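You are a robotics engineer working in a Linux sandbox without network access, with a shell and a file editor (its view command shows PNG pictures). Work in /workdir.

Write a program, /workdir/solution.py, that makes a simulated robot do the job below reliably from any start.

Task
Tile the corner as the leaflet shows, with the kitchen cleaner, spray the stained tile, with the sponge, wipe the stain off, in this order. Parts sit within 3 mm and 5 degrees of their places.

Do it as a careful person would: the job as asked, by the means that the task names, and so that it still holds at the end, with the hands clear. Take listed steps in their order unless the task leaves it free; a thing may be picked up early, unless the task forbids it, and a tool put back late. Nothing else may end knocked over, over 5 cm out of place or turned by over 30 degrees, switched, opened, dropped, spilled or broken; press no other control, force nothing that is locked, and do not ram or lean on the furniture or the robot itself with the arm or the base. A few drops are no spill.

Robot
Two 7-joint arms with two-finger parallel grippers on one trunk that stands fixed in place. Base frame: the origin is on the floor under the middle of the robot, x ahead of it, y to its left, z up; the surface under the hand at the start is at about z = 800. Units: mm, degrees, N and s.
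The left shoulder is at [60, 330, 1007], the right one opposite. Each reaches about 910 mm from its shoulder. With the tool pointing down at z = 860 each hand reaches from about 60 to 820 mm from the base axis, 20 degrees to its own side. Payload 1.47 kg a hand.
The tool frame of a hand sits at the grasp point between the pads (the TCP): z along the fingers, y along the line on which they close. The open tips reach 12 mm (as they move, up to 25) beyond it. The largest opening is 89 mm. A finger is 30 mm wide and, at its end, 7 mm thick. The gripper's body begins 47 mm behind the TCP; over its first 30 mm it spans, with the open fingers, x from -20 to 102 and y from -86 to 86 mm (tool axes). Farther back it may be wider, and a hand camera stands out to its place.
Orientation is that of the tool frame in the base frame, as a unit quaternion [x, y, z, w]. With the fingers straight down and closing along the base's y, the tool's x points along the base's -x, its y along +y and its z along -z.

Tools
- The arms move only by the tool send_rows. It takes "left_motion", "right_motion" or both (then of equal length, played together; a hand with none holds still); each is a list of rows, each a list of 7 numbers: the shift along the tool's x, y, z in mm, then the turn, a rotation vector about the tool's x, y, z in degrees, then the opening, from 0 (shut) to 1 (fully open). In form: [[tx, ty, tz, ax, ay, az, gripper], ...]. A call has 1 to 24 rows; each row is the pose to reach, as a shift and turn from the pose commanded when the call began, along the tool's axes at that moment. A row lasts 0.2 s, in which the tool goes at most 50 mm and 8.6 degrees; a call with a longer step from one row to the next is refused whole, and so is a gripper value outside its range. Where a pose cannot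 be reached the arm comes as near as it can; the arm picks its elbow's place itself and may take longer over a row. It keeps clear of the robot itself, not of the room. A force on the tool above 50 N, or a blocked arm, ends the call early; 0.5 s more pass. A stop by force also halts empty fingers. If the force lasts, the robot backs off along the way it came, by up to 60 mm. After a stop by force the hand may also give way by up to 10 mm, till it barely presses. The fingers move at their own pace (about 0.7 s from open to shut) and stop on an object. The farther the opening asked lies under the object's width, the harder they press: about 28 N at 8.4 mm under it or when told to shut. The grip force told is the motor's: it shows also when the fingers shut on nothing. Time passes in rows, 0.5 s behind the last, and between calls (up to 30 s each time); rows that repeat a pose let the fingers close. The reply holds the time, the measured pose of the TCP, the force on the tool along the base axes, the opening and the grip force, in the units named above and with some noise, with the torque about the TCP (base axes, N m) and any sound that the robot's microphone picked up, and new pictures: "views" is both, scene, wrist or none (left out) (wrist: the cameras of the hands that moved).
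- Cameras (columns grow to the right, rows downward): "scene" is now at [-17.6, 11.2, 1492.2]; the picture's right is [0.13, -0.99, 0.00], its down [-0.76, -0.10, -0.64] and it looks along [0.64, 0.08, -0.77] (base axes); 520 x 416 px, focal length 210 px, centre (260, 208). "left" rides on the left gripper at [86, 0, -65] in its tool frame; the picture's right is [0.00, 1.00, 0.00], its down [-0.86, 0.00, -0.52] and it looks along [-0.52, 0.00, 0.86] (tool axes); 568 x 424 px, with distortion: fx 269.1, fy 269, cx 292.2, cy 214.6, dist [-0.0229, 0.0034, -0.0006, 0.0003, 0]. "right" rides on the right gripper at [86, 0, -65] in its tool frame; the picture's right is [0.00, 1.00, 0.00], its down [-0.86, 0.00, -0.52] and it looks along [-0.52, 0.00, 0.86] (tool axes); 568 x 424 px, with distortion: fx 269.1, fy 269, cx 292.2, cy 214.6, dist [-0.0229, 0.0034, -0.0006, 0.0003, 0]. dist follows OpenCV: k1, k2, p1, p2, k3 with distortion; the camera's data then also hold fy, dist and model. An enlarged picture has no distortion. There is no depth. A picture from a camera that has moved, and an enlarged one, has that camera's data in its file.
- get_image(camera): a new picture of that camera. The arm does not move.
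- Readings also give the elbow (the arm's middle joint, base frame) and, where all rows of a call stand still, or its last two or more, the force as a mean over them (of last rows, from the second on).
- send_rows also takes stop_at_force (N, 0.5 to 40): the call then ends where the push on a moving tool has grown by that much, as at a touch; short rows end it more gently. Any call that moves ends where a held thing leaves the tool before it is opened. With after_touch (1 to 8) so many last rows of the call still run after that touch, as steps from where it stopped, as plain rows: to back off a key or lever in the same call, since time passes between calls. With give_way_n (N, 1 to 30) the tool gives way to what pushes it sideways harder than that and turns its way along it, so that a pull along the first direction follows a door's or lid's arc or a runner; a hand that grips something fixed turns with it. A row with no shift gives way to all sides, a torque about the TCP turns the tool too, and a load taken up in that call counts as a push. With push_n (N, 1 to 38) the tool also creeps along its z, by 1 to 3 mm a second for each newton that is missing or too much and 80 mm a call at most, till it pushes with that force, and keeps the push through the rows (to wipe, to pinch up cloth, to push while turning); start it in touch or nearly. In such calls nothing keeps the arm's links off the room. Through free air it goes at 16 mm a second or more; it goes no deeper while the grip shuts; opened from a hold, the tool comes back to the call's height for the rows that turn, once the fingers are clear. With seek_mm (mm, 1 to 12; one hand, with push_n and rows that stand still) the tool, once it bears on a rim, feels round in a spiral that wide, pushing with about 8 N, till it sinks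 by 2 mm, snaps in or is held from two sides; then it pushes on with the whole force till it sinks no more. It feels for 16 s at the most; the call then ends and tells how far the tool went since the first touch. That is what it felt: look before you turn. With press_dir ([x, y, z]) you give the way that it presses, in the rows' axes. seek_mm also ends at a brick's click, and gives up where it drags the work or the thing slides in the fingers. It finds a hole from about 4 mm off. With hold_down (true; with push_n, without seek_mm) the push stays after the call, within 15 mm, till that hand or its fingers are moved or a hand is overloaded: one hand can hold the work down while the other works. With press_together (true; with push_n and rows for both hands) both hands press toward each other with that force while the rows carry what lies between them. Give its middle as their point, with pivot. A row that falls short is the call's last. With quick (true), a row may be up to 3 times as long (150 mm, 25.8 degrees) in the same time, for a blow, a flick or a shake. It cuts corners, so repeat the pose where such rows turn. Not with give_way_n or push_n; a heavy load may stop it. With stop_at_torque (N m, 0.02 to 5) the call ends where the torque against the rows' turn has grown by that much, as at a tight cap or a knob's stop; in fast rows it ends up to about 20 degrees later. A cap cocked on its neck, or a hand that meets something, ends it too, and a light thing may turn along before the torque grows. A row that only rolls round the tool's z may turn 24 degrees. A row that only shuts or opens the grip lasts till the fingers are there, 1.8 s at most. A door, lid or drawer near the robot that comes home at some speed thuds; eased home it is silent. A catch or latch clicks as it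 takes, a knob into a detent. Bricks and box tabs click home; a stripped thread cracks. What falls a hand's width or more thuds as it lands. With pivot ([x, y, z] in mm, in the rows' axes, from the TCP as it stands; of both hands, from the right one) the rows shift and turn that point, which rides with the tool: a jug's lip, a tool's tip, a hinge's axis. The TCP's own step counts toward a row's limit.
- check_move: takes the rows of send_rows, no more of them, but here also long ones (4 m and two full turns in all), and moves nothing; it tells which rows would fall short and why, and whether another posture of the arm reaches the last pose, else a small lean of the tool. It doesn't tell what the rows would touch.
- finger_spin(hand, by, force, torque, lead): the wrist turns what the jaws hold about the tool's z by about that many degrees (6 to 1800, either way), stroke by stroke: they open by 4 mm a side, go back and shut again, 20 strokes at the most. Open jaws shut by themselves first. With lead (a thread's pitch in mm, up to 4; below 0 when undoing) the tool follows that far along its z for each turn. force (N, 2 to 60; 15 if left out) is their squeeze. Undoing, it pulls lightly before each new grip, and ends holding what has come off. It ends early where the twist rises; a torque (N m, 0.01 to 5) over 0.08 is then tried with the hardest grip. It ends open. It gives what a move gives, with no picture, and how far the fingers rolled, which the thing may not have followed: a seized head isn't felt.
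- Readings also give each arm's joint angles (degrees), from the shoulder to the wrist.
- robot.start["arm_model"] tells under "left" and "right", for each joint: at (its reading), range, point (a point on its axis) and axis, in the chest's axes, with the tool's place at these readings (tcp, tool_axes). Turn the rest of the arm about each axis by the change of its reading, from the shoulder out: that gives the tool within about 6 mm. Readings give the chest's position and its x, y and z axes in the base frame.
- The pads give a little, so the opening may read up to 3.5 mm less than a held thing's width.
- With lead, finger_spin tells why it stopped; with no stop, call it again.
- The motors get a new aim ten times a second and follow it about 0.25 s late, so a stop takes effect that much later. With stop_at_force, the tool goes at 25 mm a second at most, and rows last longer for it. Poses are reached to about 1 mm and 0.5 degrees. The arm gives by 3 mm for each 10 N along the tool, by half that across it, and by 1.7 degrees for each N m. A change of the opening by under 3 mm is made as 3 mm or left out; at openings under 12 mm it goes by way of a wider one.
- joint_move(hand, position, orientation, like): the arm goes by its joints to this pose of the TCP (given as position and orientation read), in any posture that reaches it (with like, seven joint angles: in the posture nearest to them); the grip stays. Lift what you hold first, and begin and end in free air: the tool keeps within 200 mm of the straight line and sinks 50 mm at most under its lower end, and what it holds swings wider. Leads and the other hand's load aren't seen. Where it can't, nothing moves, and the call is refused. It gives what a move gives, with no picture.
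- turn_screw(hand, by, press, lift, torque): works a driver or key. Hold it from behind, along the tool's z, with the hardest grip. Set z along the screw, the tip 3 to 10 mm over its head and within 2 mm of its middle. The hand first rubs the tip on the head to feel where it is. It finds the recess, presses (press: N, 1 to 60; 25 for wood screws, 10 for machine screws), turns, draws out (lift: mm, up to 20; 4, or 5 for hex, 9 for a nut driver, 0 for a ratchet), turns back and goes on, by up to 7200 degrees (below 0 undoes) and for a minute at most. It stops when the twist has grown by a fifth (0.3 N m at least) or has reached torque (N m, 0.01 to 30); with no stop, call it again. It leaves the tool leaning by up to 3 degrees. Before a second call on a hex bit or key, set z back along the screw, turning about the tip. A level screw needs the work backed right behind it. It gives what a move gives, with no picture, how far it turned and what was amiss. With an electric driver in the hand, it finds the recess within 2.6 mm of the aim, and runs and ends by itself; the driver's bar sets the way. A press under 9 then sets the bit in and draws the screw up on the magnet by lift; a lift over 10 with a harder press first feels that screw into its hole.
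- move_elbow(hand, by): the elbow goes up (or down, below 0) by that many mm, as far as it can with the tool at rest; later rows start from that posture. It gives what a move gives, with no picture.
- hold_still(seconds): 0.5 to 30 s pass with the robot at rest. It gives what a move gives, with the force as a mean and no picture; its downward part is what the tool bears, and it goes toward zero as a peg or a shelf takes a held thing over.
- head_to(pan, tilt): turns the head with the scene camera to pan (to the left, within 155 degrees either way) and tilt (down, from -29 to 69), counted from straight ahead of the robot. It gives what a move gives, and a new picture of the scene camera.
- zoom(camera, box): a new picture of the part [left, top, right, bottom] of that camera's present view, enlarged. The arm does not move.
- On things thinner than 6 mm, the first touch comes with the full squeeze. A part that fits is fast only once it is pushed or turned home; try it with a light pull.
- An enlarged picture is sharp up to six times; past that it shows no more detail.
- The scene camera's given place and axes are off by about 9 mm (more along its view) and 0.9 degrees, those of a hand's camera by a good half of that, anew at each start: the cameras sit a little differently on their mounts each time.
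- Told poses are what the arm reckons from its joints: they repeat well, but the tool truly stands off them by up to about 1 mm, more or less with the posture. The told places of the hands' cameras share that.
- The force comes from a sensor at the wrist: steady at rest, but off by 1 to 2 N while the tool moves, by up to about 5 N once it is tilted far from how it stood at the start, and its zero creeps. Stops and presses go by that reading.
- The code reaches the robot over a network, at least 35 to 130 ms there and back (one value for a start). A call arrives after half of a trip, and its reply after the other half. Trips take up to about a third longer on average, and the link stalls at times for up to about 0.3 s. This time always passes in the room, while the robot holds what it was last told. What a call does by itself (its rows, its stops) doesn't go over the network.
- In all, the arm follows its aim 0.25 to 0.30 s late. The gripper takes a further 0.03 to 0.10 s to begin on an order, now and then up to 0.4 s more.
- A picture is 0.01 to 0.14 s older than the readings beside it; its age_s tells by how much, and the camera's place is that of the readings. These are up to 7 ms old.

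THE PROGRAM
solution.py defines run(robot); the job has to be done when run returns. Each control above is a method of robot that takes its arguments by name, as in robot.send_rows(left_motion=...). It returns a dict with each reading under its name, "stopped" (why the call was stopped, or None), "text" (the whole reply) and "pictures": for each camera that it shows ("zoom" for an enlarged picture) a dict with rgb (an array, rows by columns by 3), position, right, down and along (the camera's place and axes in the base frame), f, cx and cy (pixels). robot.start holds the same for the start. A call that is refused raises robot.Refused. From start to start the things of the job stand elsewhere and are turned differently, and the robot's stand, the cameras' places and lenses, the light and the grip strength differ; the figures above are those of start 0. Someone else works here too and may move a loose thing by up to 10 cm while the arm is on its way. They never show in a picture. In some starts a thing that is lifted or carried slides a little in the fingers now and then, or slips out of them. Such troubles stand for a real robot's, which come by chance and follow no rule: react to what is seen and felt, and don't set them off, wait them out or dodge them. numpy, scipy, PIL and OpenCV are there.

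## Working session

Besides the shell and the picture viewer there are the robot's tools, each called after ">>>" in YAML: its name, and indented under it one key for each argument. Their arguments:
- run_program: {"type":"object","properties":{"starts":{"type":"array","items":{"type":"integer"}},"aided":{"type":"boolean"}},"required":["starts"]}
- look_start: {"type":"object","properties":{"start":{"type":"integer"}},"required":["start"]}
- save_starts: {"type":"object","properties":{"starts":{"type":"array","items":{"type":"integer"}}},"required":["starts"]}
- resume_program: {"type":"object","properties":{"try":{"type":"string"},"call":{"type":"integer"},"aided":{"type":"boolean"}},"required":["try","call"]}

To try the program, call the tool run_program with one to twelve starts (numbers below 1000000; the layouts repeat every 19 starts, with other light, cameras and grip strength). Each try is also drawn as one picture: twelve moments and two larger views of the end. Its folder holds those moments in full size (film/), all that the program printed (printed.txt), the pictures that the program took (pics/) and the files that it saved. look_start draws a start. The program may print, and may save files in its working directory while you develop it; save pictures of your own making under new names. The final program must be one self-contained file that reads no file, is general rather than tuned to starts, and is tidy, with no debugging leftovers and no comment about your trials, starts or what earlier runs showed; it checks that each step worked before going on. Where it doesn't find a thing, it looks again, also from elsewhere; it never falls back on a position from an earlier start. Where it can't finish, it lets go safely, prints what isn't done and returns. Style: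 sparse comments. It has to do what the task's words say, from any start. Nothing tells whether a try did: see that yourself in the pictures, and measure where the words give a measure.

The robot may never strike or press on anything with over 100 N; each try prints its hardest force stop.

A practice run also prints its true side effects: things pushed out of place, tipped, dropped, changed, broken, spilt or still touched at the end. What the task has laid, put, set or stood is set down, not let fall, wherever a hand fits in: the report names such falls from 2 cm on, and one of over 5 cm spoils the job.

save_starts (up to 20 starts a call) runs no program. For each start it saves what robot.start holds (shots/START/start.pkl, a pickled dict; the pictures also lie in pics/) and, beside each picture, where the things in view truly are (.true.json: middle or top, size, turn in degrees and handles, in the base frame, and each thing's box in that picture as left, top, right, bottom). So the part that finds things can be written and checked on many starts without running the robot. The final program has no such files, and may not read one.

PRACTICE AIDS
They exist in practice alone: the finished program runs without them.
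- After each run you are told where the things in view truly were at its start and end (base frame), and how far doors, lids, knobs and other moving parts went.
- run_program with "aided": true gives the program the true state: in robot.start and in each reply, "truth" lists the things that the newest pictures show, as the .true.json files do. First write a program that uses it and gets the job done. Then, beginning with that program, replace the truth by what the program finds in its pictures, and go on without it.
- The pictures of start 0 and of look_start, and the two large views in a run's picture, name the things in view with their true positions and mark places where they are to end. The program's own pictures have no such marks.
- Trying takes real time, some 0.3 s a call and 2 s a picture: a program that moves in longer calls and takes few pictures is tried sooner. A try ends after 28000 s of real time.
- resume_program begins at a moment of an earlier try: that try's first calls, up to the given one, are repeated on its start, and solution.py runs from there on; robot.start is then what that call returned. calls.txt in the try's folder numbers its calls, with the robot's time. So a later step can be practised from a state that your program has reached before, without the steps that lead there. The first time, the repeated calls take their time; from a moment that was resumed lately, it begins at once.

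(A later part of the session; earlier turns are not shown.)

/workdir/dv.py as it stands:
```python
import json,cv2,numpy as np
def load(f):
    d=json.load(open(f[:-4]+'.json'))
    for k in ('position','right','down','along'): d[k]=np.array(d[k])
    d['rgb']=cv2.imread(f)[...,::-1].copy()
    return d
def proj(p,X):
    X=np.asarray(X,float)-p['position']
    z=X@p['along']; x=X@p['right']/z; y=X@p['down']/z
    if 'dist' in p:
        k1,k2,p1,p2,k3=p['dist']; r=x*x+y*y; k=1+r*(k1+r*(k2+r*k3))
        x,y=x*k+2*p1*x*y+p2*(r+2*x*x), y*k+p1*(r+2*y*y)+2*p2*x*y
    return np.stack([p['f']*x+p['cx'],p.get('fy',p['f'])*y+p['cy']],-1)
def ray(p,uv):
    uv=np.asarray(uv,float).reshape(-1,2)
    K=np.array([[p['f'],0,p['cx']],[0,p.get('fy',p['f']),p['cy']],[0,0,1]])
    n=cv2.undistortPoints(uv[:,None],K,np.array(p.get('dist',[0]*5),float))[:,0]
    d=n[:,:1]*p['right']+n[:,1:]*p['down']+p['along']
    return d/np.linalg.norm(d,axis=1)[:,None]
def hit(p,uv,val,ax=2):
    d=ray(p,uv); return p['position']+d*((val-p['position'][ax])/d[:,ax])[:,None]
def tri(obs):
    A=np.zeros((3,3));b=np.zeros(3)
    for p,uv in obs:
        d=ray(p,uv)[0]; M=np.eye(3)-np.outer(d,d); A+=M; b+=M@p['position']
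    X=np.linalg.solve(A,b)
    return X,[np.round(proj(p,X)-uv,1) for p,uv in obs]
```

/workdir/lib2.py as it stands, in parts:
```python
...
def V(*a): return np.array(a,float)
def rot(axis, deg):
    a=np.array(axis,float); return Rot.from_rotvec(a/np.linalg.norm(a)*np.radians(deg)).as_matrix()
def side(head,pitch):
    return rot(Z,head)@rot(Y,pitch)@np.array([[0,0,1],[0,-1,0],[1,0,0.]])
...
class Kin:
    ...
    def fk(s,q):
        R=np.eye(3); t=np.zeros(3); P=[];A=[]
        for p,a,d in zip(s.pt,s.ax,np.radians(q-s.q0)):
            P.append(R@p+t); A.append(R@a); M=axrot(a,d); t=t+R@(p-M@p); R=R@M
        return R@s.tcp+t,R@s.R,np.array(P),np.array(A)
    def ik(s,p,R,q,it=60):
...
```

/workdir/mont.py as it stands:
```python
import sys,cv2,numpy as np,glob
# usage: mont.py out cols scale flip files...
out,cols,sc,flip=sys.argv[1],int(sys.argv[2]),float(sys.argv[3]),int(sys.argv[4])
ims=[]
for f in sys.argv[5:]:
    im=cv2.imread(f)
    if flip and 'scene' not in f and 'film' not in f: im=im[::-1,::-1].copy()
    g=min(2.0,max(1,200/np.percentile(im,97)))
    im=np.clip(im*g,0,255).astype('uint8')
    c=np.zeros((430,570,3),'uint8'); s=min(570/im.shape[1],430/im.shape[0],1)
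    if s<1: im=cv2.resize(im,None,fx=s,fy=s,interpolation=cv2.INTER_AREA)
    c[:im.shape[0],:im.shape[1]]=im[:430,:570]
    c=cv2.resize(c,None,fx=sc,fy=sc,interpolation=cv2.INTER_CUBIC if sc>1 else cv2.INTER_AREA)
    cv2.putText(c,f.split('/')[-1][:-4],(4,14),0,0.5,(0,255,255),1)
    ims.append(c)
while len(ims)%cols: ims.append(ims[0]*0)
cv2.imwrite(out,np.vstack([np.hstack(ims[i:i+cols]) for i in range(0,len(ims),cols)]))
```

```bash
cd /workdir; cat runs/015_start1*/printed.txt
```

```text
grip right [ 335.  -285.8  928.4] w 8.7 f [-0.1  0.   0. ] m [0.03, -0.02, 0.02] q [41, -42, -29, 155, -21, 65, -62] 10.4
lift right [ 335.2 -285.4 1090. ] w 8.7 f [ 0.2  0.  -2.7] m [0.0, 0.02, 0.0] q [43, -43, -21, 130, -14, 91, -63] 13.6
hover right [446.5  21.3 979. ] w 8.7 f [ 0.2 -0.2 -2.5] m [0.03, 0.03, 0.0] q [53, 8, -8, 106, -6, 64, -43] 20.1
True -1.239260993483697
in False right [452.8  20.9 955.8] w 9.1 f [-0.7 -0.2 -2.2] m [0.04, 0.09, 0.05] q [52, 10, -8, 108, -6, 60, -43] 26.6
side right [453.2  23.5 955.4] w 9.1 f [-1.1 -0.6 -2.6] m [0.02, 0.13, 0.06] q [52, 10, -8, 107, -6, 60, -43] 27.8
level False right [453.5  16.2 952.4] w 9.1 f [-0.3  0.3 -3. ] m [-0.03, 0.03, 0.0] q [51, 8, -8, 111, -4, 56, -45] 29.9
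deep True right [453.1  16.  951.4] w 9.1 f [-0.2  0.2 -2.5] m [-0.02, 0.07, 0.03] q [51, 8, -8, 112, -4, 56, -45] 31.6
   TRUTH  [460.0, 16.0, 887.0] -90.0 5 [834.0, 940.0]
open right [453.7  16.8 951.9] w 13.7 f [-1.9  0.8  1.5] m [0.04, 0.0, 0.04] q [51, 8, -8, 111, -4, 56, -45] 32.9
   TRUTH  [462.0, 16.0, 874.0] -90.0 4 [821.0, 926.0]
   TRUTH  [462.0, 16.0, 874.0] -90.0 4 [821.0, 926.0]
grip right [ 382.7 -286.9  928.7] w 9.1 f [-0.1 -0.9  0.5] m [0.07, -0.02, 0.0] q [36, -29, -26, 148, -14, 59, -70] 44.2
lift right [ 383.  -286.6 1090.2] w 8.7 f [ 0.2 -0.1 -2.8] m [0.01, 0.01, 0.01] q [37, -32, -21, 124, -11, 87, -70] 47.3
hover right [446.  137.3 980.1] w 8.7 f [ 0.   0.1 -2.6] m [0.0, 0.01, 0.01] q [56, 26, -5, 81, -5, 72, -36] 54.8
True -1.670576556676167
in False right [453.4 137.1 956.6] w 9.1 f [-1.7 -0.4 -1.7] m [0.04, 0.23, 0.1] q [56, 27, -4, 83, -5, 69, -36] 61.4
side right [453.4 138.8 956.8] w 9.1 f [-1.6 -0.8 -2.7] m [-0.08, 0.25, 0.08] q [56, 28, -4, 82, -5, 69, -36] 62.6
level False right [454.1 132.9 954. ] w 9.1 f [-1.1  0.4 -2.6] m [0.02, 0.18, 0.02] q [55, 25, -4, 87, -4, 65, -38] 64.8
deep False right [453.7 131.8 951.7] w 9.1 f [-1.  -0.3 -0.8] m [0.0, 0.1, 0.02] q [55, 25, -4, 88, -4, 64, -37] 66.1
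   TRUTH  [460.0, 132.0, 887.0] -90.0 5 [833.0, 940.0]
open right [453.3 132.3 952. ] w 13.3 f [-1.9  0.4  2.2] m [0.02, 0.0, 0.02] q [54, 24, -4, 88, -3, 64, -38] 67.2
   TRUTH  [465.0, 132.0, 873.0] -90.0 0 [821.0, 926.0]
   TRUTH  [465.0, 132.0, 873.0] -90.0 0 [821.0, 926.0]
grip right [ 430.9 -285.9  931.2] w 9.1 f [0.2 0.  0.1] m [0.03, 0.05, -0.04] q [35, -18, -27, 140, -10, 57, -76] 77.8
lift right [ 431.3 -286.2 1089.5] w 8.7 f [ 0.4  0.  -2.6] m [0.0, 0.05, 0.01] q [35, -22, -22, 117, -8, 84, -76] 81.0
hover right [ 448.5 -106.3  982.6] w 8.7 f [-0.1 -0.4 -2.4] m [0.03, 0.01, 0.02] q [40, -9, -10, 126, -2, 58, -59] 86.2
True -1.0023571822732151
in False right [ 454.6 -106.3  958.8] w 9.1 f [-0.6  0.1 -2.9] m [0.06, 0.18, -0.03] q [40, -7, -10, 127, -1, 53, -60] 92.7
side right [ 455.  -107.9  959.2] w 9.1 f [-0.8  0.2 -2.7] m [0.07, 0.15, -0.02] q [40, -7, -10, 127, -1, 53, -60] 93.9
level False right [ 455.2 -101.3  956.5] w 9.1 f [-2.  -1.1 -1.7] m [0.0, 0.1, 0.0] q [40, -5, -9, 125, -4, 55, -56] 96.1
deep True right [ 455.2 -100.4  953.8] w 8.7 f [ 0.1  0.5 -2.6] m [0.09, 0.06, 0.0] q [40, -5, -9, 126, -4, 54, -56] 98.0
   TRUTH  [461.0, -101.0, 886.0] -90.0 4 [833.0, 939.0]
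open right [ 455.  -100.2  954.2] w 13.7 f [-1.5  0.6  0.5] m [0.02, 0.06, 0.01] q [40, -5, -9, 126, -4, 55, -56] 99.0
   TRUTH  [465.0, -101.0, 873.0] -90.0 0 [821.0, 926.0]
   TRUTH  [465.0, -101.0, 873.0] -90.0 0 [821.0, 926.0]
grip right [ 479.1 -285.5  928.5] w 9.1 f [0.1 0.1 0.3] m [0.02, 0.01, 0.06] q [28, -7, -22, 131, -3, 56, -81] 108.5
lift right [ 478.2 -284.8 1089.9] w 8.7 f [ 0.3  0.  -2.5] m [0.0, 0.03, 0.0] q [28, -12, -19, 109, -4, 83, -80] 111.7
hover right [ 395.2 -146.3  978.5] w 8.7 f [-0.1 -0.2 -2.4] m [0.05, -0.01, 0.01] q [27, -17, 5, 132, -6, 65, 34] 118.4
False -2.249699514547814
in False right [ 395.  -153.7  955.7] w 9.1 f [ 0.2  0.2 -2.5] m [0.07, 0.04, -0.01] q [26, -16, 5, 136, -6, 61, 34] 124.8
side right [ 393.1 -153.5  956. ] w 8.7 f [ 1.  -0.3 -2.8] m [0.05, -0.13, 0.01] q [26, -17, 5, 136, -6, 61, 34] 125.9
level False right [ 399.7 -153.9  953.1] w 8.7 f [ 0.   0.1 -2.6] m [0.08, 0.0, 0.02] q [26, -14, 4, 133, -5, 64, 32] 128.1
deep True right [ 399.8 -153.8  951.8] w 8.7 f [-0.3  0.  -2.3] m [0.05, -0.01, 0.01] q [26, -13, 4, 133, -5, 63, 32] 129.7
   TRUTH  [400.0, -160.0, 883.0] 180.0 5 [830.0, 935.0]
open right [ 400.1 -153.4  952.3] w 13.3 f [0.8 1.7 0.7] m [0.04, 0.01, 0.0] q [26, -13, 4, 133, -5, 63, 32] 130.7
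   TRUTH  [400.0, -165.0, 873.0] 180.0 0 [821.0, 926.0]
   TRUTH  [400.0, -165.0, 873.0] 180.0 0 [821.0, 926.0]
grip right [ 335.1 -286.4  928.8] w 9.0 f [ 0.   0.3 -0.4] m [-0.04, 0.05, -0.01] q [31, -40, -21, 156, -15, 63, -68] 13.9
lift right [ 335.  -286.1 1089.9] w 9.0 f [ 0.1  0.4 -2.7] m [-0.05, 0.01, -0.01] q [34, -41, -16, 130, -10, 90, -68] 17.4
hover right [447.1  20.7 978.8] w 9.0 f [ 0.2  0.1 -3.4] m [-0.01, 0.04, 0.0] q [44, 8, 1, 106, -7, 64, -42] 24.3
True -2.1810150777403123
in False right [454.3  20.8 957.1] w 9.3 f [-0.1  0.3 -3.1] m [-0.04, -0.01, 0.0] q [43, 10, 1, 107, -7, 61, -42] 31.2
side right [454.6  23.5 956.2] w 9.3 f [ 0.2  0.2 -3.2] m [-0.01, 0.06, -0.01] q [44, 10, 1, 107, -7, 61, -42] 32.4
level False right [454.8  16.1 953.4] w 9.3 f [-0.9  0.6 -3.4] m [-0.02, 0.13, 0.06] q [42, 8, 1, 111, -5, 57, -45] 34.7
deep False right [454.4  16.3 950.5] w 9.3 f [-0.2 -0.4 -1.3] m [0.04, 0.1, 0.05] q [42, 8, 1, 111, -5, 57, -44] 36.5
   TRUTH  [460.0, 16.0, 886.0] -90.0 5 [833.0, 939.0]
open right [454.   16.8 950.5] w 13.1 f [-2.1  0.5  1.5] m [0.0, -0.05, 0.01] q [42, 8, 1, 111, -5, 56, -44] 37.7
   TRUTH  [465.0, 16.0, 873.0] -90.0 0 [821.0, 926.0]
   TRUTH  [465.0, 16.0, 873.0] -90.0 0 [821.0, 926.0]
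grip right [ 383.1 -286.4  929.5] w 9.0 f [0.1 0.  0. ] m [0.01, 0.01, 0.01] q [28, -27, -19, 148, -10, 59, -74] 49.7
lift right [ 383.4 -285.7 1090.5] w 9.0 f [ 0.1  0.3 -2.7] m [-0.05, 0.01, -0.01] q [29, -30, -15, 124, -8, 86, -74] 53.0
hover right [446.6 137.1 980.9] w 9.0 f [ 0.   0.2 -3.1] m [-0.03, 0.01, 0.0] q [50, 26, 4, 81, -8, 73, -34] 60.7
False -2.3540847251894093
in False right [454.6 136.7 957.7] w 9.3 f [ 0.2  0.5 -3.2] m [-0.06, 0.09, 0.0] q [49, 27, 4, 82, -9, 69, -34] 67.5
side right [454.6 139.  958.1] w 9.3 f [ 0.   0.5 -3.1] m [-0.05, 0.08, 0.01] q [49, 28, 4, 82, -9, 70, -34] 68.8
level False right [454.9 132.  954.8] w 9.3 f [-0.1  0.4 -2.8] m [-0.08, 0.01, -0.01] q [48, 24, 4, 88, -7, 64, -36] 71.0
deep False right [454.8 131.7 952.1] w 9.3 f [ 0.2  0.4 -3.1] m [-0.06, 0.03, -0.01] q [48, 24, 4, 88, -7, 64, -36] 72.5
   TRUTH  [460.0, 132.0, 887.0] -90.0 5 [834.0, 940.0]
open right [454.  132.6 952.8] w 13.1 f [-1.5  1.   0. ] m [-0.09, 0.03, 0.0] q [48, 24, 4, 88, -7, 64, -36] 73.6
   TRUTH  [465.0, 132.0, 873.0] -90.0 0 [821.0, 926.0]
   TRUTH  [465.0, 132.0, 873.0] -90.0 0 [821.0, 926.0]
grip right [ 431.1 -286.2  932. ] w 9.0 f [-0.1  0.2 -0.2] m [-0.03, -0.01, -0.01] q [27, -17, -19, 140, -6, 57, -78] 82.9
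lift right [ 431.  -285.6 1090.1] w 9.0 f [ 0.2  0.5 -2.8] m [-0.07, 0.03, -0.01] q [27, -21, -16, 117, -6, 84, -78] 86.2
hover right [ 448.5 -105.8  983.3] w 9.0 f [ 0.4  0.5 -3.2] m [-0.08, 0.05, -0.02] q [33, -9, -3, 125, 0, 58, -60] 91.5
False -2.1719862213382726
in False right [ 456.1 -106.1  960.1] w 9.3 f [ 0.   0.4 -3.1] m [-0.07, 0.01, 0.0] q [33, -6, -3, 126, 0, 54, -60] 98.2
side right [ 455.8 -107.4  960.4] w 9.3 f [ 0.6  0.7 -3.1] m [-0.12, 0.07, 0.0] q [33, -6, -3, 127, 0, 54, -61] 99.5
level False right [ 456.6 -100.5  958.5] w 9.3 f [-0.7  0.  -1.4] m [-0.14, 0.1, 0.0] q [33, -5, -2, 125, -3, 56, -57] 101.7
deep True right [ 456.6 -100.5  958.6] w 9.3 f [ 0.8  0.8 -2.7] m [-0.08, 0.04, 0.0] q [33, -5, -2, 125, -3, 56, -57] 103.1
   TRUTH  [461.0, -101.0, 890.0] -90.0 4 [838.0, 943.0]
open right [ 456.4 -101.1  959.1] w 13.4 f [0.1 0.1 1.2] m [-0.09, 0.04, -0.01] q [33, -5, -2, 125, -3, 56, -57] 104.3
   TRUTH  [465.0, -100.0, 873.0] -90.0 0 [821.0, 926.0]
   TRUTH  [465.0, -100.0, 873.0] -90.0 0 [821.0, 926.0]
grip right [ 479.8 -285.9  929.4] w 9.0 f [0.  0.3 0.1] m [-0.07, -0.03, 0.01] q [22, -7, -16, 131, -2, 56, -82] 114.5
lift right [ 479.7 -285.9 1089.9] w 9.0 f [ 0.4  0.5 -3.1] m [-0.06, 0.06, 0.0] q [22, -11, -14, 108, -3, 83, -82] 117.8
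hover right [ 395.6 -146.2  981. ] w 9.0 f [ 0.   0.7 -2.7] m [-0.1, 0.01, 0.0] q [20, -17, 11, 132, -4, 65, 32] 124.8
False -2.743646204125241
in False right [ 395.6 -154.5  957.2] w 9.0 f [ 0.   1.1 -2.5] m [-0.09, 0.0, -0.02] q [20, -17, 10, 136, -4, 61, 32] 131.5
side right [ 393.1 -154.8  957.4] w 9.0 f [ 0.2  1.1 -2.9] m [-0.07, 0.04, -0.02] q [20, -17, 10, 136, -4, 61, 32] 132.7
level False right [ 400.  -155.1  954.6] w 9.3 f [ 0.2  2.5 -3.1] m [0.08, -0.04, 0.01] q [20, -14, 10, 133, -3, 64, 30] 134.9
deep True right [ 400.6 -154.5  950.9] w 9.0 f [ 0.3  1.4 -2.4] m [-0.11, -0.05, -0.02] q [20, -13, 10, 133, -4, 63, 31] 137.1
   TRUTH  [399.0, -160.0, 885.0] 180.0 5 [832.0, 938.0]
open right [ 401.  -154.1  951.6] w 13.1 f [0.6 2.3 1.1] m [-0.06, -0.05, 0.01] q [20, -13, 10, 133, -3, 63, 30] 138.3
   TRUTH  [400.0, -165.0, 873.0] 180.0 0 [821.0, 926.0]
   TRUTH  [400.0, -165.0, 873.0] 180.0 0 [821.0, 926.0]
```

```bash
cd /workdir; python - <<'EOF'
import json,glob
for s in range(19):
    T={}
    for f in glob.glob(f'shots/{s}/pics/*.true.json'):
        for t in json.load(open(f))['things']: T[t['name']]=t
    b=T.get('kitchen cleaner'); p=T['corner panel']['centre']; sp=T.get('sponge')
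    import numpy as np
    c=np.array(sp['corners']) if sp else None
    print(s,p[:2],b and (b['centre'][:2],'az',(b['yaw']+360)%360-180), sp and sp['centre'][:2], [ (k,v['centre'][:2]) for k,v in T.items() if k in('floor cleaner','soap dispenser','hand wash','nail brush')])
print(T.keys())
EOF
ls runs/007_start13/pics/*.png; sed -n '/^def extra/,$p' runs/007_start13/solution.py; ls runs/008_start10/pics/*.png
```

```text
0 [406.0, 160.0] ([779.0, -246.0], 'az', 102.0) [586.0, -158.0] []
1 [406.0, 10.0] ([810.0, -401.0], 'az', 177.0) [620.0, -327.0] []
2 [506.0, 60.0] ([886.0, -303.0], 'az', -90.0) [757.0, -279.0] []
3 [506.0, 60.0] ([870.0, -322.0], 'az', -93.0) [714.0, -258.0] []
4 [406.0, 110.0] ([838.0, -321.0], 'az', 143.0) [661.0, -200.0] []
5 [406.0, 160.0] ([803.0, -278.0], 'az', 162.0) [675.0, -148.0] []
6 [406.0, 60.0] ([787.0, -388.0], 'az', -31.0) [658.0, -297.0] []
7 [406.0, 60.0] ([788.0, -281.0], 'az', 94.0) [672.0, -258.0] []
8 [456.0, 10.0] ([838.0, -420.0], 'az', 106.0) [725.0, -333.0] []
9 [456.0, 110.0] ([804.0, -290.0], 'az', -84.0) [675.0, -209.0] []
10 [406.0, 10.0] ([841.0, -432.0], 'az', -29.0) [655.0, -316.0] []
11 [406.0, 10.0] ([821.0, -425.0], 'az', 134.0) [630.0, -310.0] []
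12 [406.0, 10.0] ([778.0, -427.0], 'az', 104.0) [617.0, -307.0] []
13 [406.0, -40.0] ([768.0, -386.0], 'az', 102.0) [623.0, -355.0] []
14 [406.0, 110.0] ([819.0, -347.0], 'az', -176.0) [728.0, -227.0] []
15 [406.0, 60.0] ([785.0, -398.0], 'az', -166.0) [657.0, -269.0] []
16 [506.0, 110.0] ([858.0, -205.0], 'az', -60.0) [687.0, -197.0] []
17 [456.0, -40.0] ([801.0, -349.0], 'az', -94.0) [620.0, -346.0] []
18 [456.0, -40.0] ([819.0, -416.0], 'az', 98.0) [664.0, -371.0] []
dict_keys(['white floor tile', 'grey floor tile', 'skirting tile', 'stained tile', 'kitchen cleaner', 'sponge', 'corner panel', 'tiling board', 'tiling leaflet'])
runs/007_start13/pics/000_left.png
runs/007_start13/pics/000_right.png
runs/007_start13/pics/000_scene.png
runs/007_start13/pics/005_right.png
runs/007_start13/pics/006_zoom.png
runs/007_start13/pics/007_zoom.png
runs/007_start13/pics/009_right.png
runs/007_start13/pics/010_zoom.png
runs/007_start13/pics/012_right.png
runs/007_start13/pics/013_zoom.png
runs/007_start13/pics/016_right.png
runs/007_start13/pics/017_zoom.png
runs/007_start13/pics/019_right.png
runs/007_start13/pics/020_zoom.png
runs/007_start13/pics/023_right.png
runs/007_start13/pics/024_zoom.png
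runs/008_start10/pics/000_left.png
runs/008_start10/pics/000_right.png
runs/008_start10/pics/000_scene.png
runs/008_start10/pics/008_right.png
runs/008_start10/pics/020_scene.png
runs/008_start10/pics/021_right.png
runs/008_start10/pics/024_scene.png
runs/008_start10/pics/025_right.png
runs/008_start10/pics/028_scene.png
runs/008_start10/pics/029_right.png
runs/008_start10/pics/032_scene.png
runs/008_start10/pics/033_right.png
runs/008_start10/pics/037_scene.png
runs/008_start10/pics/038_right.png
```

```bash
cd /workdir; python mont.py v/a.png 3 1 0 runs/007_start13/pics/{005_right,006_zoom,009_right,010_zoom,013_zoom,017_zoom,020_zoom,024_zoom}.png runs/008_start10/pics/021_right.png; cat runs/008_start10/printed.txt; tail -32 runs/008_start10/solution.py; python - <<'EOF'
import pickle,numpy as np
s=pickle.load(open('/workdir/shots/10/start.pkl','rb'))
for k,v in s['arm_model']['right'].items(): print(k,np.round(v,2).tolist())
EOF
```

```text
jump right [ 653.  -327.8 1133.2] w 88.9 f [ 0.3 -0.2  0.2] m [-0.02, 0.01, 0.09] q [44, 14, -22, 110, 86, -46, -59] 5.8
at right [ 834.  -428.6 1016.9] w 60.0 f [0.1 0.  0. ] m [-0.04, -0.02, 0.07] q [25, 54, -29, 74, 81, -25, -46] 10.1
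before right [ 833.9 -428.5 1016.7] w 60.0 f [ 0.2 -0.3 -0.1] m [-0.03, -0.03, 0.1] q [25, 54, -29, 74, 81, -25, -46] 11.7
grip right [ 834.8 -428.3 1016.3] w 32.3 f [0.6 0.  0. ] m [-0.02, -0.06, 0.04] q [25, 54, -29, 74, 81, -25, -46] 12.9
lift right [ 834.6 -427.8 1077.1] w 32.3 f [ 0.1 -0.1 -8.1] m [-0.03, 0.0, 0.08] q [16, 50, -16, 58, 103, -30, -82] 16.6
up right [ 620.3 -381.3 1250.1] w 32.3 f [ 0.  -0.1 -7.9] m [-0.02, 0.02, 0.09] q [39, 1, -21, 99, 101, -46, -90] 20.5
 right [ 479.8 -199.8 1280.1] w 32.3 f [ 0.8 -0.6 -8.1] m [-0.01, -0.04, 0.16] q [55, -24, -5, 117, 104, -52, -97] 23.1
0 right [ 480.6 -199.6 1279.7] w 32.3 f [ 0.2 -0.2 -7.8] m [-0.03, 0.03, 0.11] q [55, -24, -5, 116, 105, -52, -99] 26.4
[{'name': 'kitchen cleaner', 'centre': [487.0, -200.0, 1198.0], 'size': [111.0, 58.0, 270.0], 'yaw': 180.0, 'tilt': 1, 'foot_top_z': [1062.0, 1333.0]}]
[{'name': 'kitchen cleaner', 'centre': [487.0, -200.0, 1198.0], 'size': [111.0, 58.0, 270.0], 'yaw': 180.0, 'tilt': 1, 'foot_top_z': [1062.0, 1333.0]}]
15 right [ 480.  -200.4 1281. ] w 32.3 f [ 0.2  0.  -7.9] m [-0.04, -0.19, 0.06] q [63, -16, -16, 95, 129, -60, -125] 30.9
[{'name': 'kitchen cleaner', 'centre': [467.0, -200.0, 1200.0], 'size': [111.0, 58.0, 270.0], 'yaw': -180.0, 'tilt': 14, 'foot_top_z': [1055.0, 1344.0]}]
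[{'name': 'kitchen cleaner', 'centre': [467.0, -200.0, 1200.0], 'size': [111.0, 58.0, 270.0], 'yaw': -180.0, 'tilt': 14, 'foot_top_z': [1055.0, 1344.0]}]
30 right [ 480.6 -199.5 1280.2] w 32.3 f [ 0.  -0.1 -7.8] m [-0.03, -0.16, 0.06] q [63, 0, -33, 68, 158, -73, -151] 34.9
[{'name': 'kitchen cleaner', 'centre': [470.0, -199.0, 1197.0], 'size': [111.0, 58.0, 270.0], 'yaw': -179.0, 'tilt': 11, 'foot_top_z': [1054.0, 1340.0]}]
[{'name': 'kitchen cleaner', 'centre': [470.0, -199.0, 1197.0], 'size': [111.0, 58.0, 270.0], 'yaw': -179.0, 'tilt': 11, 'foot_top_z': [1054.0, 1340.0]}]
45 right [ 480.4 -200.2 1281.1] w 32.3 f [ 0.1 -0.1 -8. ] m [-0.02, -0.37, 0.04] q [31, 20, -15, 35, 176, -95, -164] 39.0
[{'name': 'kitchen cleaner', 'centre': [453.0, -200.0, 1202.0], 'size': [111.0, 58.0, 270.0], 'yaw': -179.0, 'tilt': 23, 'foot_top_z': [1056.0, 1348.0]}]
[{'name': 'kitchen cleaner', 'centre': [453.0, -200.0, 1202.0], 'size': [111.0, 58.0, 270.0], 'yaw': -179.0, 'tilt': 23, 'foot_top_z': [1056.0, 1348.0]}]
0 right [ 478.9 -200.4 1277.1] w 32.3 f [ 0.1  0.  -7.7] m [-0.04, 0.29, 0.09] q [35, -24, 9, 116, 113, -45, -103] 44.4
[{'name': 'kitchen cleaner', 'centre': [505.0, -201.0, 1197.0], 'size': [111.0, 58.0, 270.0], 'yaw': -180.0, 'tilt': 14, 'foot_top_z': [1053.0, 1342.0]}]
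[{'name': 'kitchen cleaner', 'centre': [504.0, -201.0, 1197.0], 'size': [111.0, 58.0, 270.0], 'yaw': -180.0, 'tilt': 14, 'foot_top_z': [1053.0, 1342.0]}]
    def grip(s,g):
        s.g=g; return s.take(s.r.send_rows(**{s.side+'_motion':[[0,0,0,0,0,0,float(np.clip(g/89,0,1))]]},views='none'))
    def touch(s,d,f=3,step=1.5):
        d=np.array(d,float); rep=s.go(s.p+d,step=max(step,np.linalg.norm(d)/23.9),stop_at_force=f); return bool(rep['stopped'])
    def jump(s,p,R,seed):
        q=s.k.ik(p,R,seed); 
        return s.take(s.r.joint_move(hand=s.side,position=list(map(float,p)),orientation=list(map(float,Rot.from_matrix(R).as_quat())),like=list(map(float,q))))
    def say(s,t=''): print(t,s.side,s.p,'w',s.w,'f',s.f,'m',s.m.round(2).tolist(),'q',s.q.round().astype(int).tolist(),s.rep['clock'])
def truth(rep,name):
    return [t for t in rep['truth'] if t['name']==name]
def extra(rep):
    return [l for l in rep['text'].split('\n') if not l.startswith(('left','right','chest','clock','head'))]
def run(robot):
    R=Arm(robot,'right'); L=Arm(robot,'left')
    L.go([330,330,1150],DOWN)
    t=truth(robot.start,'kitchen cleaner')[0]
    a=t['yaw']+180; n=rot(Z,a)@X
    C=np.array(t['centre'])-2.7*n; C[2]=1016
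    Q=side(a,15)
    R.jump(C-Q[:,2]*220+Z*60,Q,[0,30,0,90,0,-30,0]); R.say('jump')
    R.go(C-Q[:,2]*100,Q,60); R.settle(C-Q[:,2]*5,Q); R.say('at')
    robot.get_image(camera='right')
    R.take(robot.hold_still(seconds=1)); R.say('before')
    R.grip(0); R.say('grip')
    R.go(R.p+Z*60,step=15); R.take(robot.hold_still(seconds=1)); R.say('lift')
    R.go(V(620,-380,1250),Q,step=25); R.say('up')
    P=V(480,-200,1280)
    R.go(P,side(0,15),step=25); R.say()
    for b in (0,15,30,45,0):
        R.go(P,side(0,15+b),astep=4); R.take(robot.hold_still(seconds=2)); R.say(b)
        rep=robot.get_image(camera='scene'); print(truth(rep,'kitchen cleaner'))
        rep=robot.get_image(camera='right'); print(truth(rep,'kitchen cleaner'))
at [68.78, -47.37, -32.25, 110.76, -24.72, 109.87, -143.35]
range [[-175.0, 175.0], [-116.0, 118.0], [-175.0, 175.0], [-3.0, 181.0], [-175.0, 175.0], [-95.0, 178.0], [-175.0, 175.0]]
point [[60.0, -330.0, 0.0], [60.0, -330.0, 0.0], [-18.0, -530.9, 198.5], [19.0, -513.0, 231.1], [277.1, -361.0, 414.3], [277.1, -361.0, 414.3], [338.2, -315.5, 317.4]]
axis [[0.0, 0.0, 1.0], [-0.93, 0.36, 0.0], [-0.27, -0.69, 0.68], [-0.66, 0.64, 0.39], [0.75, 0.56, 0.34], [-0.6, 0.8, -0.0], [0.0, 0.0, -1.0]]Traceback (most recent call last):
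  File "<stdin>", line 3, in <module>
    return _wrapfunc(a, 'round', decimals=decimals, out=out)
    return _wrapit(obj, method, *args, **kwds)
    result = getattr(arr, method)(*args, **kwds)
numpy._core._exceptions._UFuncOutputCastingError: Cannot cast ufunc 'multiply' output from dtype('float64') to dtype('bool') with casting rule 'same_kind'
```

View /workdir/v/a.png

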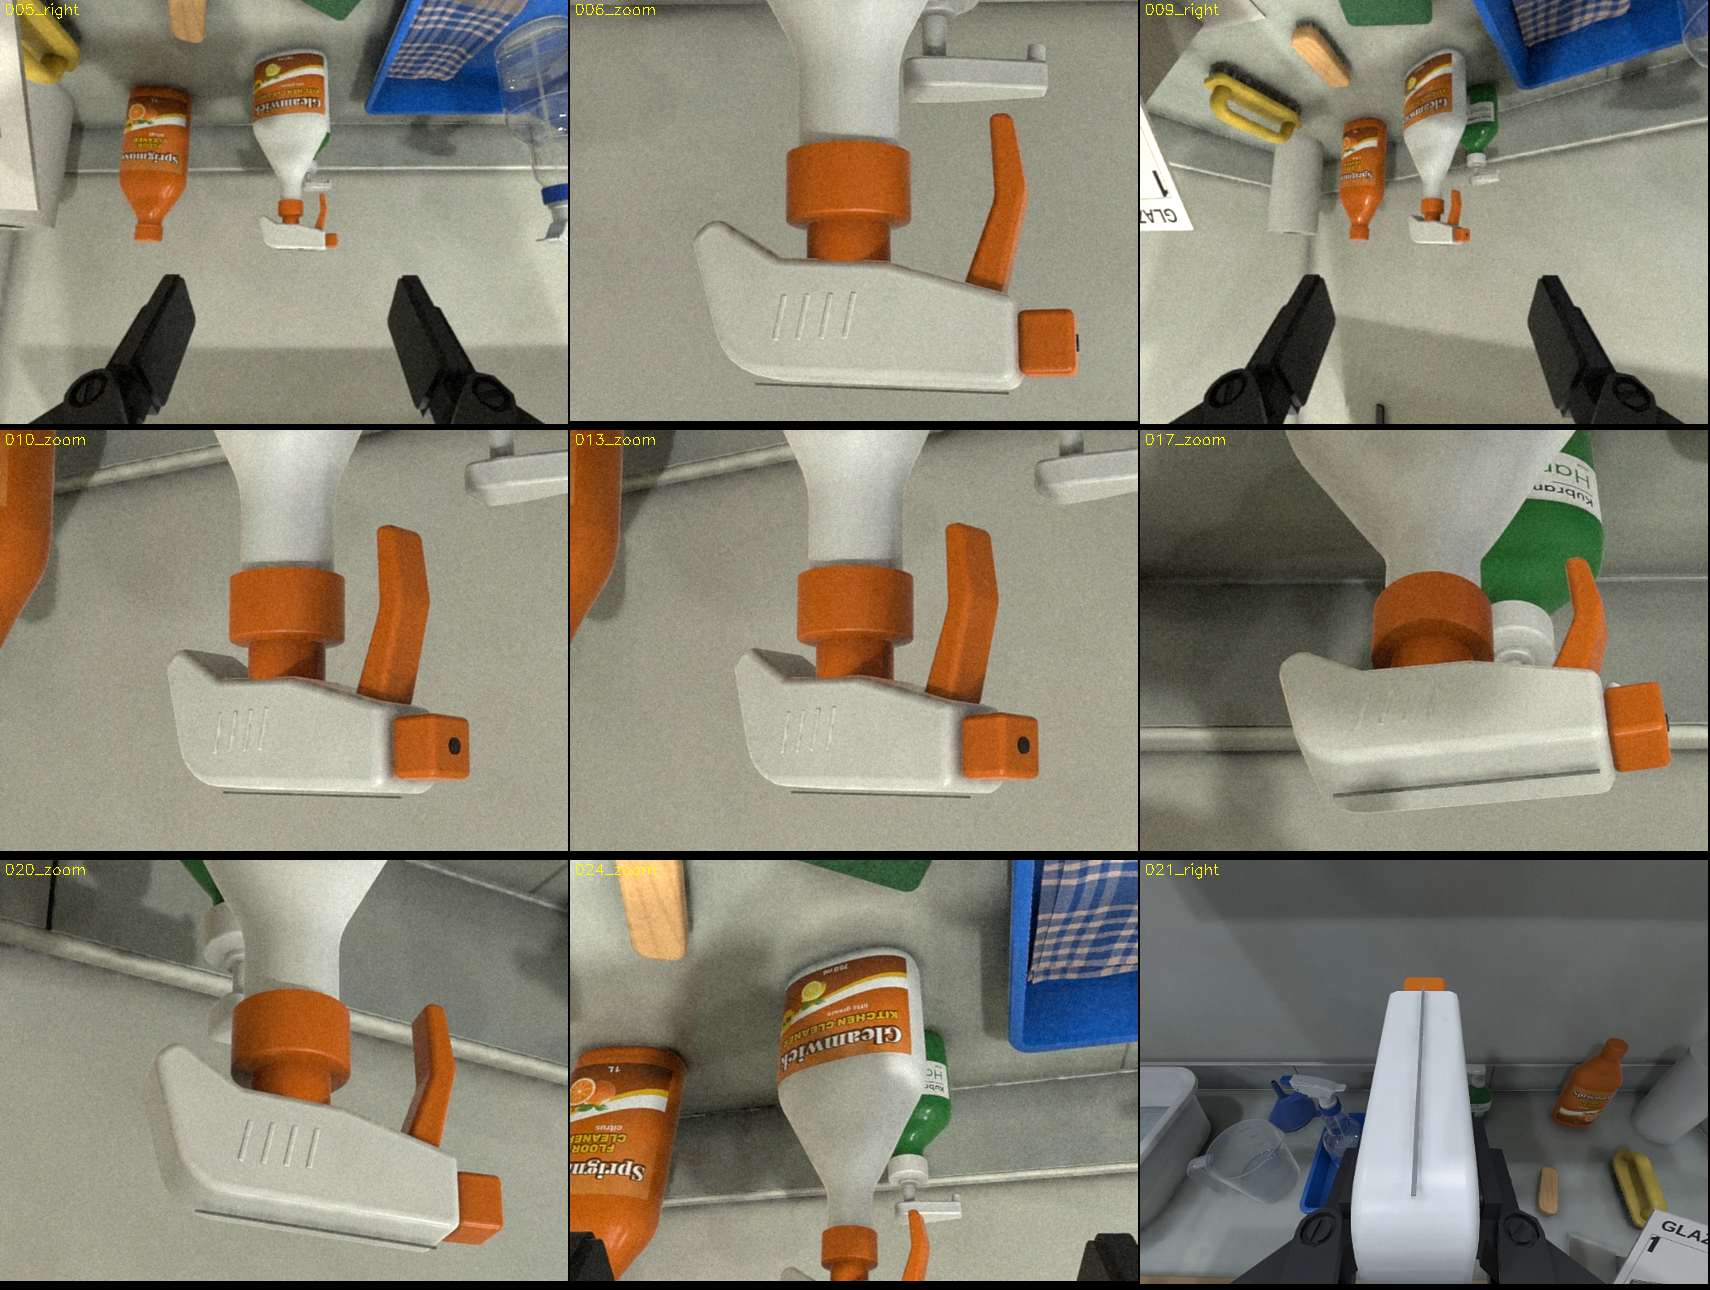

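```bash
cd /workdir; python - <<'EOF'
from dv import *
ims=[]
for s in (10,11,12,13):
    p=load(f'shots/{s}/pics/000_scene.png'); print(s,p['position'],p['along'])
    im=cv2.resize(p['rgb'][...,::-1],None,fx=1.6,fy=1.6,interpolation=cv2.INTER_CUBIC).copy()
    for x,c in ((80,(0,0,255)),(120,(0,255,0)),(160,(255,0,0))):
        for z in range(800,1101,50):
            u=proj(p,[x,0,z])*1.6; cv2.circle(im,tuple(int(a) for a in u),3,c,-1)
    ims.append(im[:660,:830])
cv2.imwrite('v/a.png',np.vstack([np.hstack(ims[:2]),np.hstack(ims[2:])]))
EOF
```

```text
10 [  23.8  815.9 1314.7] [ 0.3516 -0.8335 -0.4263]
11 [-128.5 -474.1 1918. ] [ 0.4006  0.2478 -0.8821]
12 [ 150.6 1154.7 1526.3] [ 0.1316 -0.8764 -0.4633]
13 [ 120.9 1452.5 1728.9] [ 0.1752 -0.8686 -0.4635]
```

View /workdir/v/a.png

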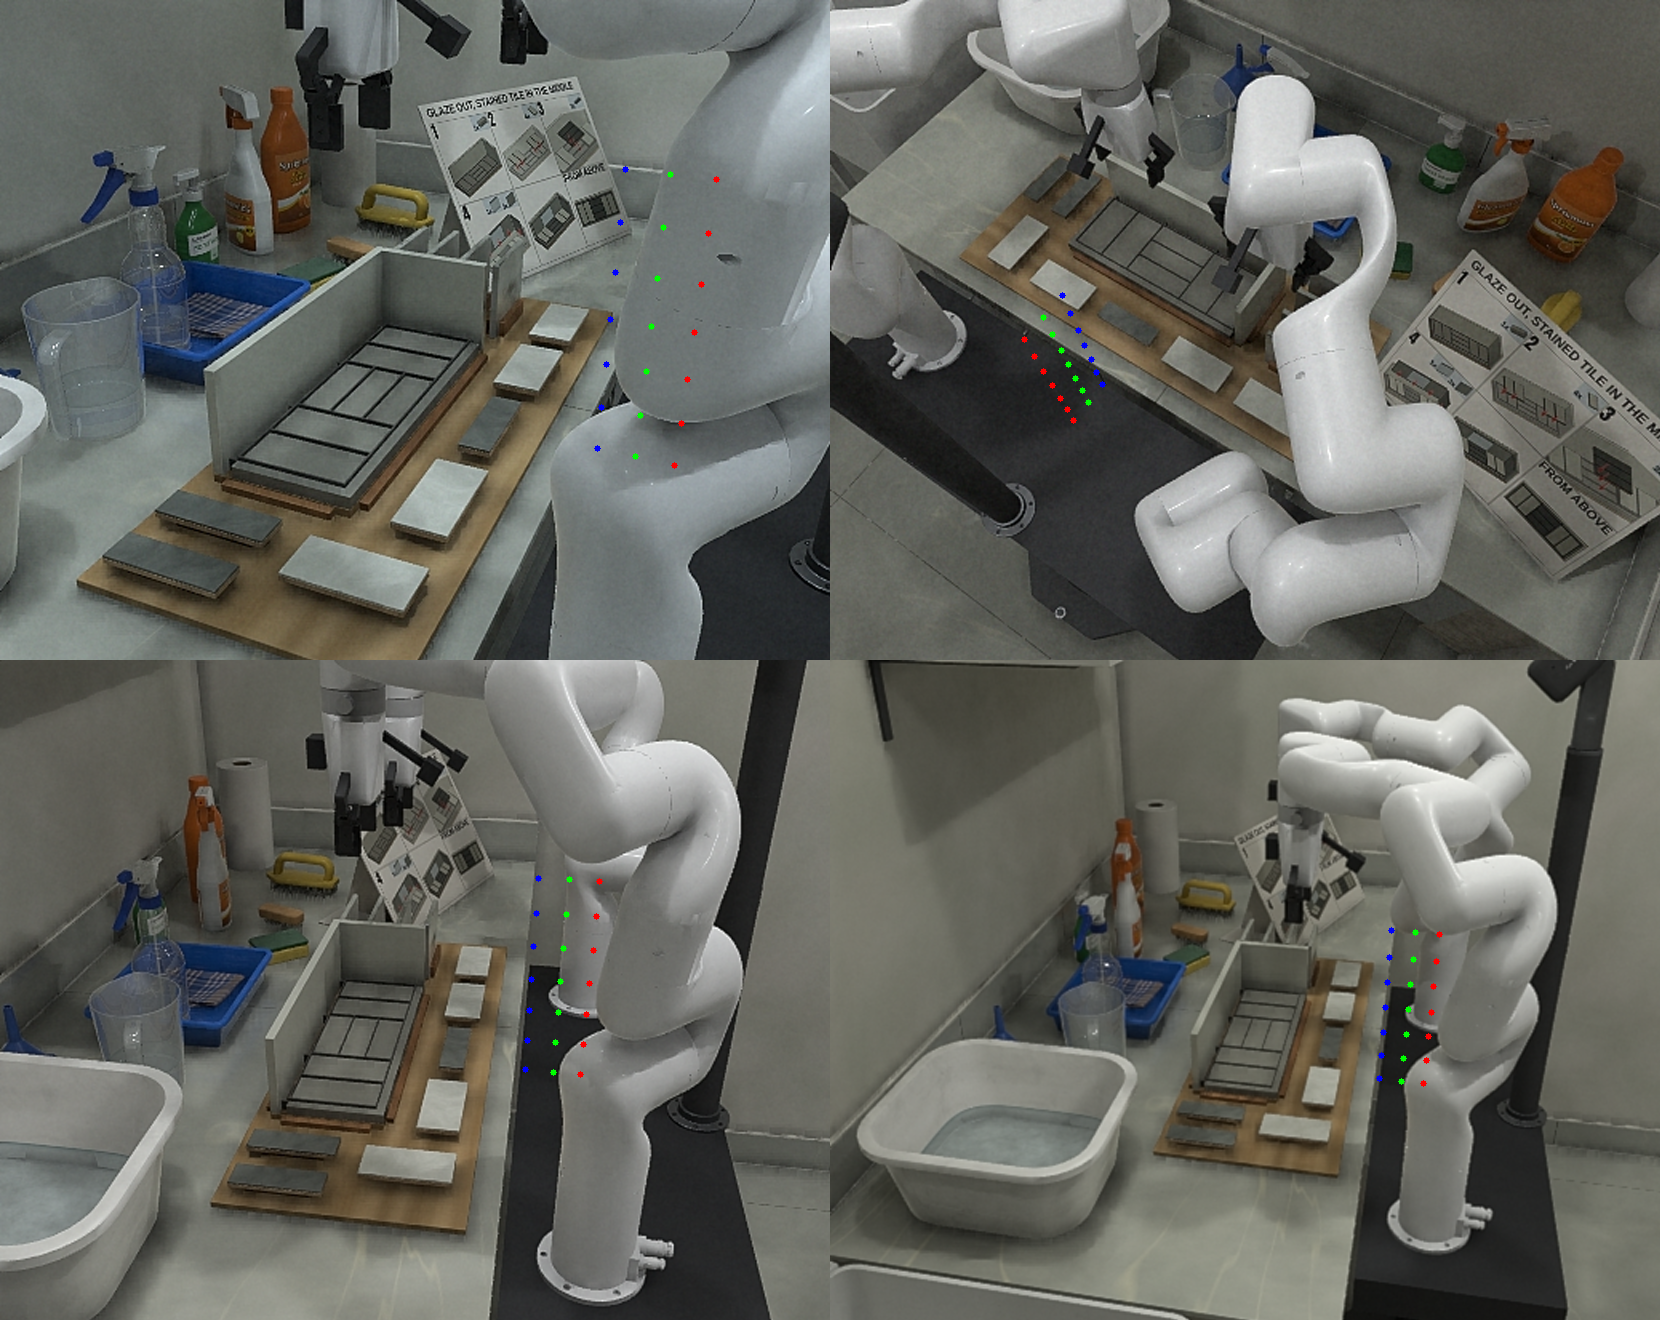

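```bash
cd /workdir; cp ex.py ex_skirt.py; cat >> lib2.py <<'EOF'
def postures(k,poses,n=40,seed=0):
    rng=np.random.default_rng(seed); out=[]
    for i in range(n):
        q=rng.uniform([-60,-60,-60,40,-150,-80,-150],[90,60,60,160,150,120,150])
        if k.pt[0,1]>0: q[0]*=1
        Q=[]
        for p,R in poses:
            q=k.ik(p,R,q)
            if q is None: break
            Q.append(q)
        else:
            Q=np.array(Q); m=np.minimum(Q-k.lim[:,0],k.lim[:,1]-Q).min()
            el=min(k.fk(q)[2][3][2] for q in Q)
            out.append((min(m,30)+min(el-1100,150)/5-np.abs(np.diff(Q,axis=0)).sum()/20-abs(Q[:,2]).max()/10,m,el,Q))
    out.sort(key=lambda o:-o[0]); return out
EOF
cat > t.py <<'EOF'
exec(open('lib2.py').read())
st=pickle.load(open('shots/10/start.pkl','rb'))
KR,KL=Kin(st,'right'),Kin(st,'left')
for x0,y0 in ((400,-34),(400,166),(500,116)):
    print('=====',x0,y0)
    for h in (-45,-30,0,45,90,120):
        o=postures(KR,[(V(x0-6,y0,1055),side(h,15))],20)
        print('collar',h,[(round(a[1]),round(a[2]),a[3].round().astype(int).tolist()) for a in o[:2]])
    for H in (0,-15):
        B=rot(Z,H)@rot(Y,50); N=V(x0+60,y0,875)-B[:,0]*190; O=N-B@V(58,0,259)
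        o=postures(KR,[(V(x0-20,y0,949),side(H,15)),(O+B@V(-14,0,104),B@side(0,15))],30)
        print('body',O,[(round(a[1]),round(a[2]),a[3].round().astype(int).tolist()) for a in o[:2]])
        for sl in (0,25):
            Q=B@side(-90,sl); T=O+B@V(15,0,215)
            o=postures(KL,[(T-Q[:,2]*100,Q),(T,Q)],30)
            print(' trig',T,sl,[(round(a[1]),round(a[2]),a[3].round().astype(int).tolist()) for a in o[:2]])
EOF
python t.py
```

```text
===== 400 -34
collar -45 [(43, 1284, [[44, 12, 31, 112, -66, 108, 132]]), (49, 1281, [[116, 15, -49, 113, -55, 95, 126]])]
collar -30 [(47, 1301, [[45, -1, 28, 126, -70, 91, 128]]), (46, 1301, [[129, -1, -55, 126, -71, 92, 128]])]
collar 0 [(32, 1293, [[42, -25, 20, 149, -88, 52, 123]]), (32, 1276, [[17, -32, 41, 149, -81, 40, 122]])]
collar 45 [(26, 1256, [[8, -41, 36, 155, 144, 23, -126]]), (24, 1273, [[20, -36, 24, 153, 151, 18, -140]])]
collar 90 [(36, 1302, [[20, -18, -5, 145, 85, 68, -124]]), (36, 1301, [[-3, -19, 15, 145, 88, 75, -124]])]
collar 120 [(46, 1295, [[5, 5, 5, 120, 66, 97, -129]]), (46, 1295, [[16, 5, -6, 120, 67, 98, -129]])]
body [102.2 -34.  898.5] [(28, 1277, [[54, -9, 14, 153, -98, 63, 144], [77, -35, 8, 150, -23, 63, 93]]), (28, 1275, [[43, -10, 25, 153, -97, 62, 144], [70, -36, 13, 150, -19, 62, 90]])]
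 trig [ 276.5  -34.  1025.2] 0 [(13, 1269, [[-28, 14, 32, 162, -88, -82, 55], [-16, 20, 43, 158, -66, -75, 51]]), (12, 1271, [[-26, 14, 29, 162, -88, -83, 55], [-14, 19, 41, 158, -66, -75, 52]])]
 trig [ 276.5  -34.  1025.2] 25 [(32, 1298, [[26, -21, -15, 146, 68, 84, -73], [34, -18, -5, 149, 83, 71, -76]]), (33, 1300, [[1, -21, 7, 146, 72, 92, -75], [9, -19, 18, 148, 87, 78, -76]])]
body [114.4  58.6 898.5] [(33, 1299, [[51, 1, 22, 143, -82, 77, 142], [61, -14, 22, 132, -21, 67, 107]]), (33, 1299, [[45, 1, 28, 143, -82, 77, 142], [56, -15, 27, 132, -20, 66, 106]])]
 trig [ 282.8   13.5 1025.2] 0 [(25, 1303, [[-5, -11, -2, 152, 73, 103, -93], [5, -15, 10, 156, 91, 92, -91]]), (25, 1304, [[8, -11, -14, 152, 72, 101, -93], [18, -15, -3, 156, 90, 89, -91]])]
 trig [ 282.8   13.5 1025.2] 25 [(42, 1303, [[0, -3, 4, 128, 58, 105, -81], [7, -9, 11, 139, 68, 93, -81]]), (42, 1303, [[15, -4, -11, 129, 58, 104, -81], [22, -8, -3, 139, 67, 91, -80]])]
===== 400 166
collar -45 [(48, 1124, [[67, 58, 33, 45, -91, 130, 113]]), (47, 1122, [[66, 59, 36, 45, -94, 131, 113]])]
collar -30 [(55, 1200, [[57, 41, 36, 76, -86, 115, 120]]), (55, 1194, [[53, 43, 43, 76, -91, 119, 120]])]
collar 0 [(54, 1279, [[47, 15, 33, 111, -90, 77, 121]]), (56, 1277, [[116, 17, -45, 111, -76, 61, 119]])]
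collar 45 [(45, 1287, [[69, 9, -1, 136, 32, -44, -18]]), (45, 1288, [[73, 9, -6, 136, 32, -44, -17]])]
collar 90 [(49, 1299, [[40, 1, 5, 124, 105, 45, -126]]), (49, 1299, [[50, 1, -5, 124, 105, 45, -126]])]
collar 120 [(55, 1269, [[35, 18, -1, 104, 79, 79, -120]]), (55, 1269, [[37, 18, -4, 104, 80, 80, -120]])]
body [102.2 166.  898.5] [(41, 1253, [[50, 25, 32, 114, -96, 81, 134], [41, 9, 48, 111, -34, 67, 104]]), (41, 1252, [[50, 26, 32, 114, -96, 82, 134], [41, 9, 49, 111, -35, 67, 104]])]
 trig [ 276.5  166.  1025.2] 0 [(13, 1288, [[-36, -15, -10, 155, 51, 115, -98], [-27, -29, 1, 168, 70, 108, -91]]), (13, 1288, [[-35, -15, -11, 155, 51, 115, -98], [-26, -29, 0, 168, 70, 107, -91]])]
 trig [ 276.5  166.  1025.2] 25 [(30, 1297, [[-26, -12, -2, 136, 46, 116, -89], [-20, -23, 5, 151, 56, 107, -86]]), (30, 1297, [[-30, -12, 1, 136, 46, 116, -89], [-24, -23, 9, 151, 57, 108, -87]])]
body [114.4 258.6 898.5] [(42, 1217, [[54, 36, 34, 99, -89, 98, 133], [51, 36, 53, 81, -50, 90, 122]]), (42, 1217, [[53, 37, 35, 99, -89, 98, 133], [50, 36, 54, 81, -51, 90, 122]])]
 trig [ 282.8  213.5 1025.2] 0 [(31, 1296, [[-36, 4, -4, 134, 44, 123, -103], [-29, -9, 1, 150, 54, 116, -99]]), (31, 1296, [[-47, 4, 8, 134, 44, 122, -102], [-42, -10, 14, 150, 55, 118, -100]])]
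 trig [ 282.8  213.5 1025.2] 25 [(44, 1296, [[-21, 4, -3, 118, 37, 124, -95], [-16, -8, 1, 137, 42, 114, -94]]), (44, 1296, [[-27, 4, 3, 118, 37, 124, -95], [-23, -8, 7, 137, 43, 115, -95]])]
===== 500 116
collar -45 [(58, 1156, [[52, 51, 34, 58, -91, 120, 114]]), (58, 1156, [[52, 51, 34, 58, -91, 120, 114]])]
collar -30 [(57, 1221, [[46, 35, 32, 83, -87, 103, 118]]), (57, 1213, [[39, 38, 43, 83, -93, 107, 118]])]
collar 0 [(54, 1284, [[37, 12, 27, 114, -96, 63, 121]]), (54, 1279, [[108, 16, -52, 114, -85, 47, 121]])]
collar 45 [(48, 1269, [[102, 23, -67, 133, -19, -43, 33]]), (27, 1248, [[141, -35, -90, 122, -148, 26, 118]])]
collar 90 [(53, 1287, [[33, 10, -3, 114, 95, 57, -122]]), (54, 1287, [[34, 10, -4, 114, 95, 57, -121]])]
collar 120 [(58, 1233, [[28, 30, -6, 86, 76, 91, -117]]), (58, 1233, [[30, 31, -8, 86, 77, 92, -117]])]
body [202.2 116.  898.5] [(40, 1263, [[49, 21, 16, 117, -102, 66, 135], [47, -1, 27, 120, -29, 56, 89]]), (40, 1261, [[40, 22, 27, 118, -104, 69, 135], [35, -1, 39, 120, -28, 56, 89]])]
 trig [ 376.5  116.  1025.2] 0 [(29, 1304, [[-15, -5, -10, 146, 69, 105, -94], [-6, -11, -1, 152, 85, 94, -92]]), (29, 1304, [[-31, -5, 5, 146, 69, 106, -94], [-22, -11, 15, 152, 86, 97, -92]])]
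 trig [ 376.5  116.  1025.2] 25 [(46, 1299, [[-10, 2, -5, 123, 56, 108, -82], [-4, -5, 1, 135, 64, 96, -82]]), (46, 1299, [[-20, 2, 5, 123, 56, 108, -82], [-14, -5, 11, 135, 64, 97, -82]])]
body [214.4 208.6 898.5] [(43, 1237, [[49, 30, 22, 105, -91, 82, 132], [44, 22, 39, 94, -40, 76, 109]]), (43, 1235, [[46, 31, 26, 105, -93, 84, 132], [40, 24, 44, 94, -42, 77, 110]])]
 trig [ 382.8  163.5 1025.2] 0 [(45, 1280, [[-24, 13, -3, 123, 58, 117, -94], [-16, 4, 3, 136, 67, 108, -93]]), (45, 1280, [[-15, 14, -12, 123, 59, 119, -95], [-7, 4, -7, 136, 68, 109, -93]])]
 trig [ 382.8  163.5 1025.2] 25 [(57, 1269, [[-16, 18, 2, 101, 46, 121, -85], [-11, 7, 5, 119, 51, 110, -87]]), (55, 1269, [[-7, 18, -10, 100, 48, 123, -87], [0, 8, -7, 119, 51, 111, -87]])]
```

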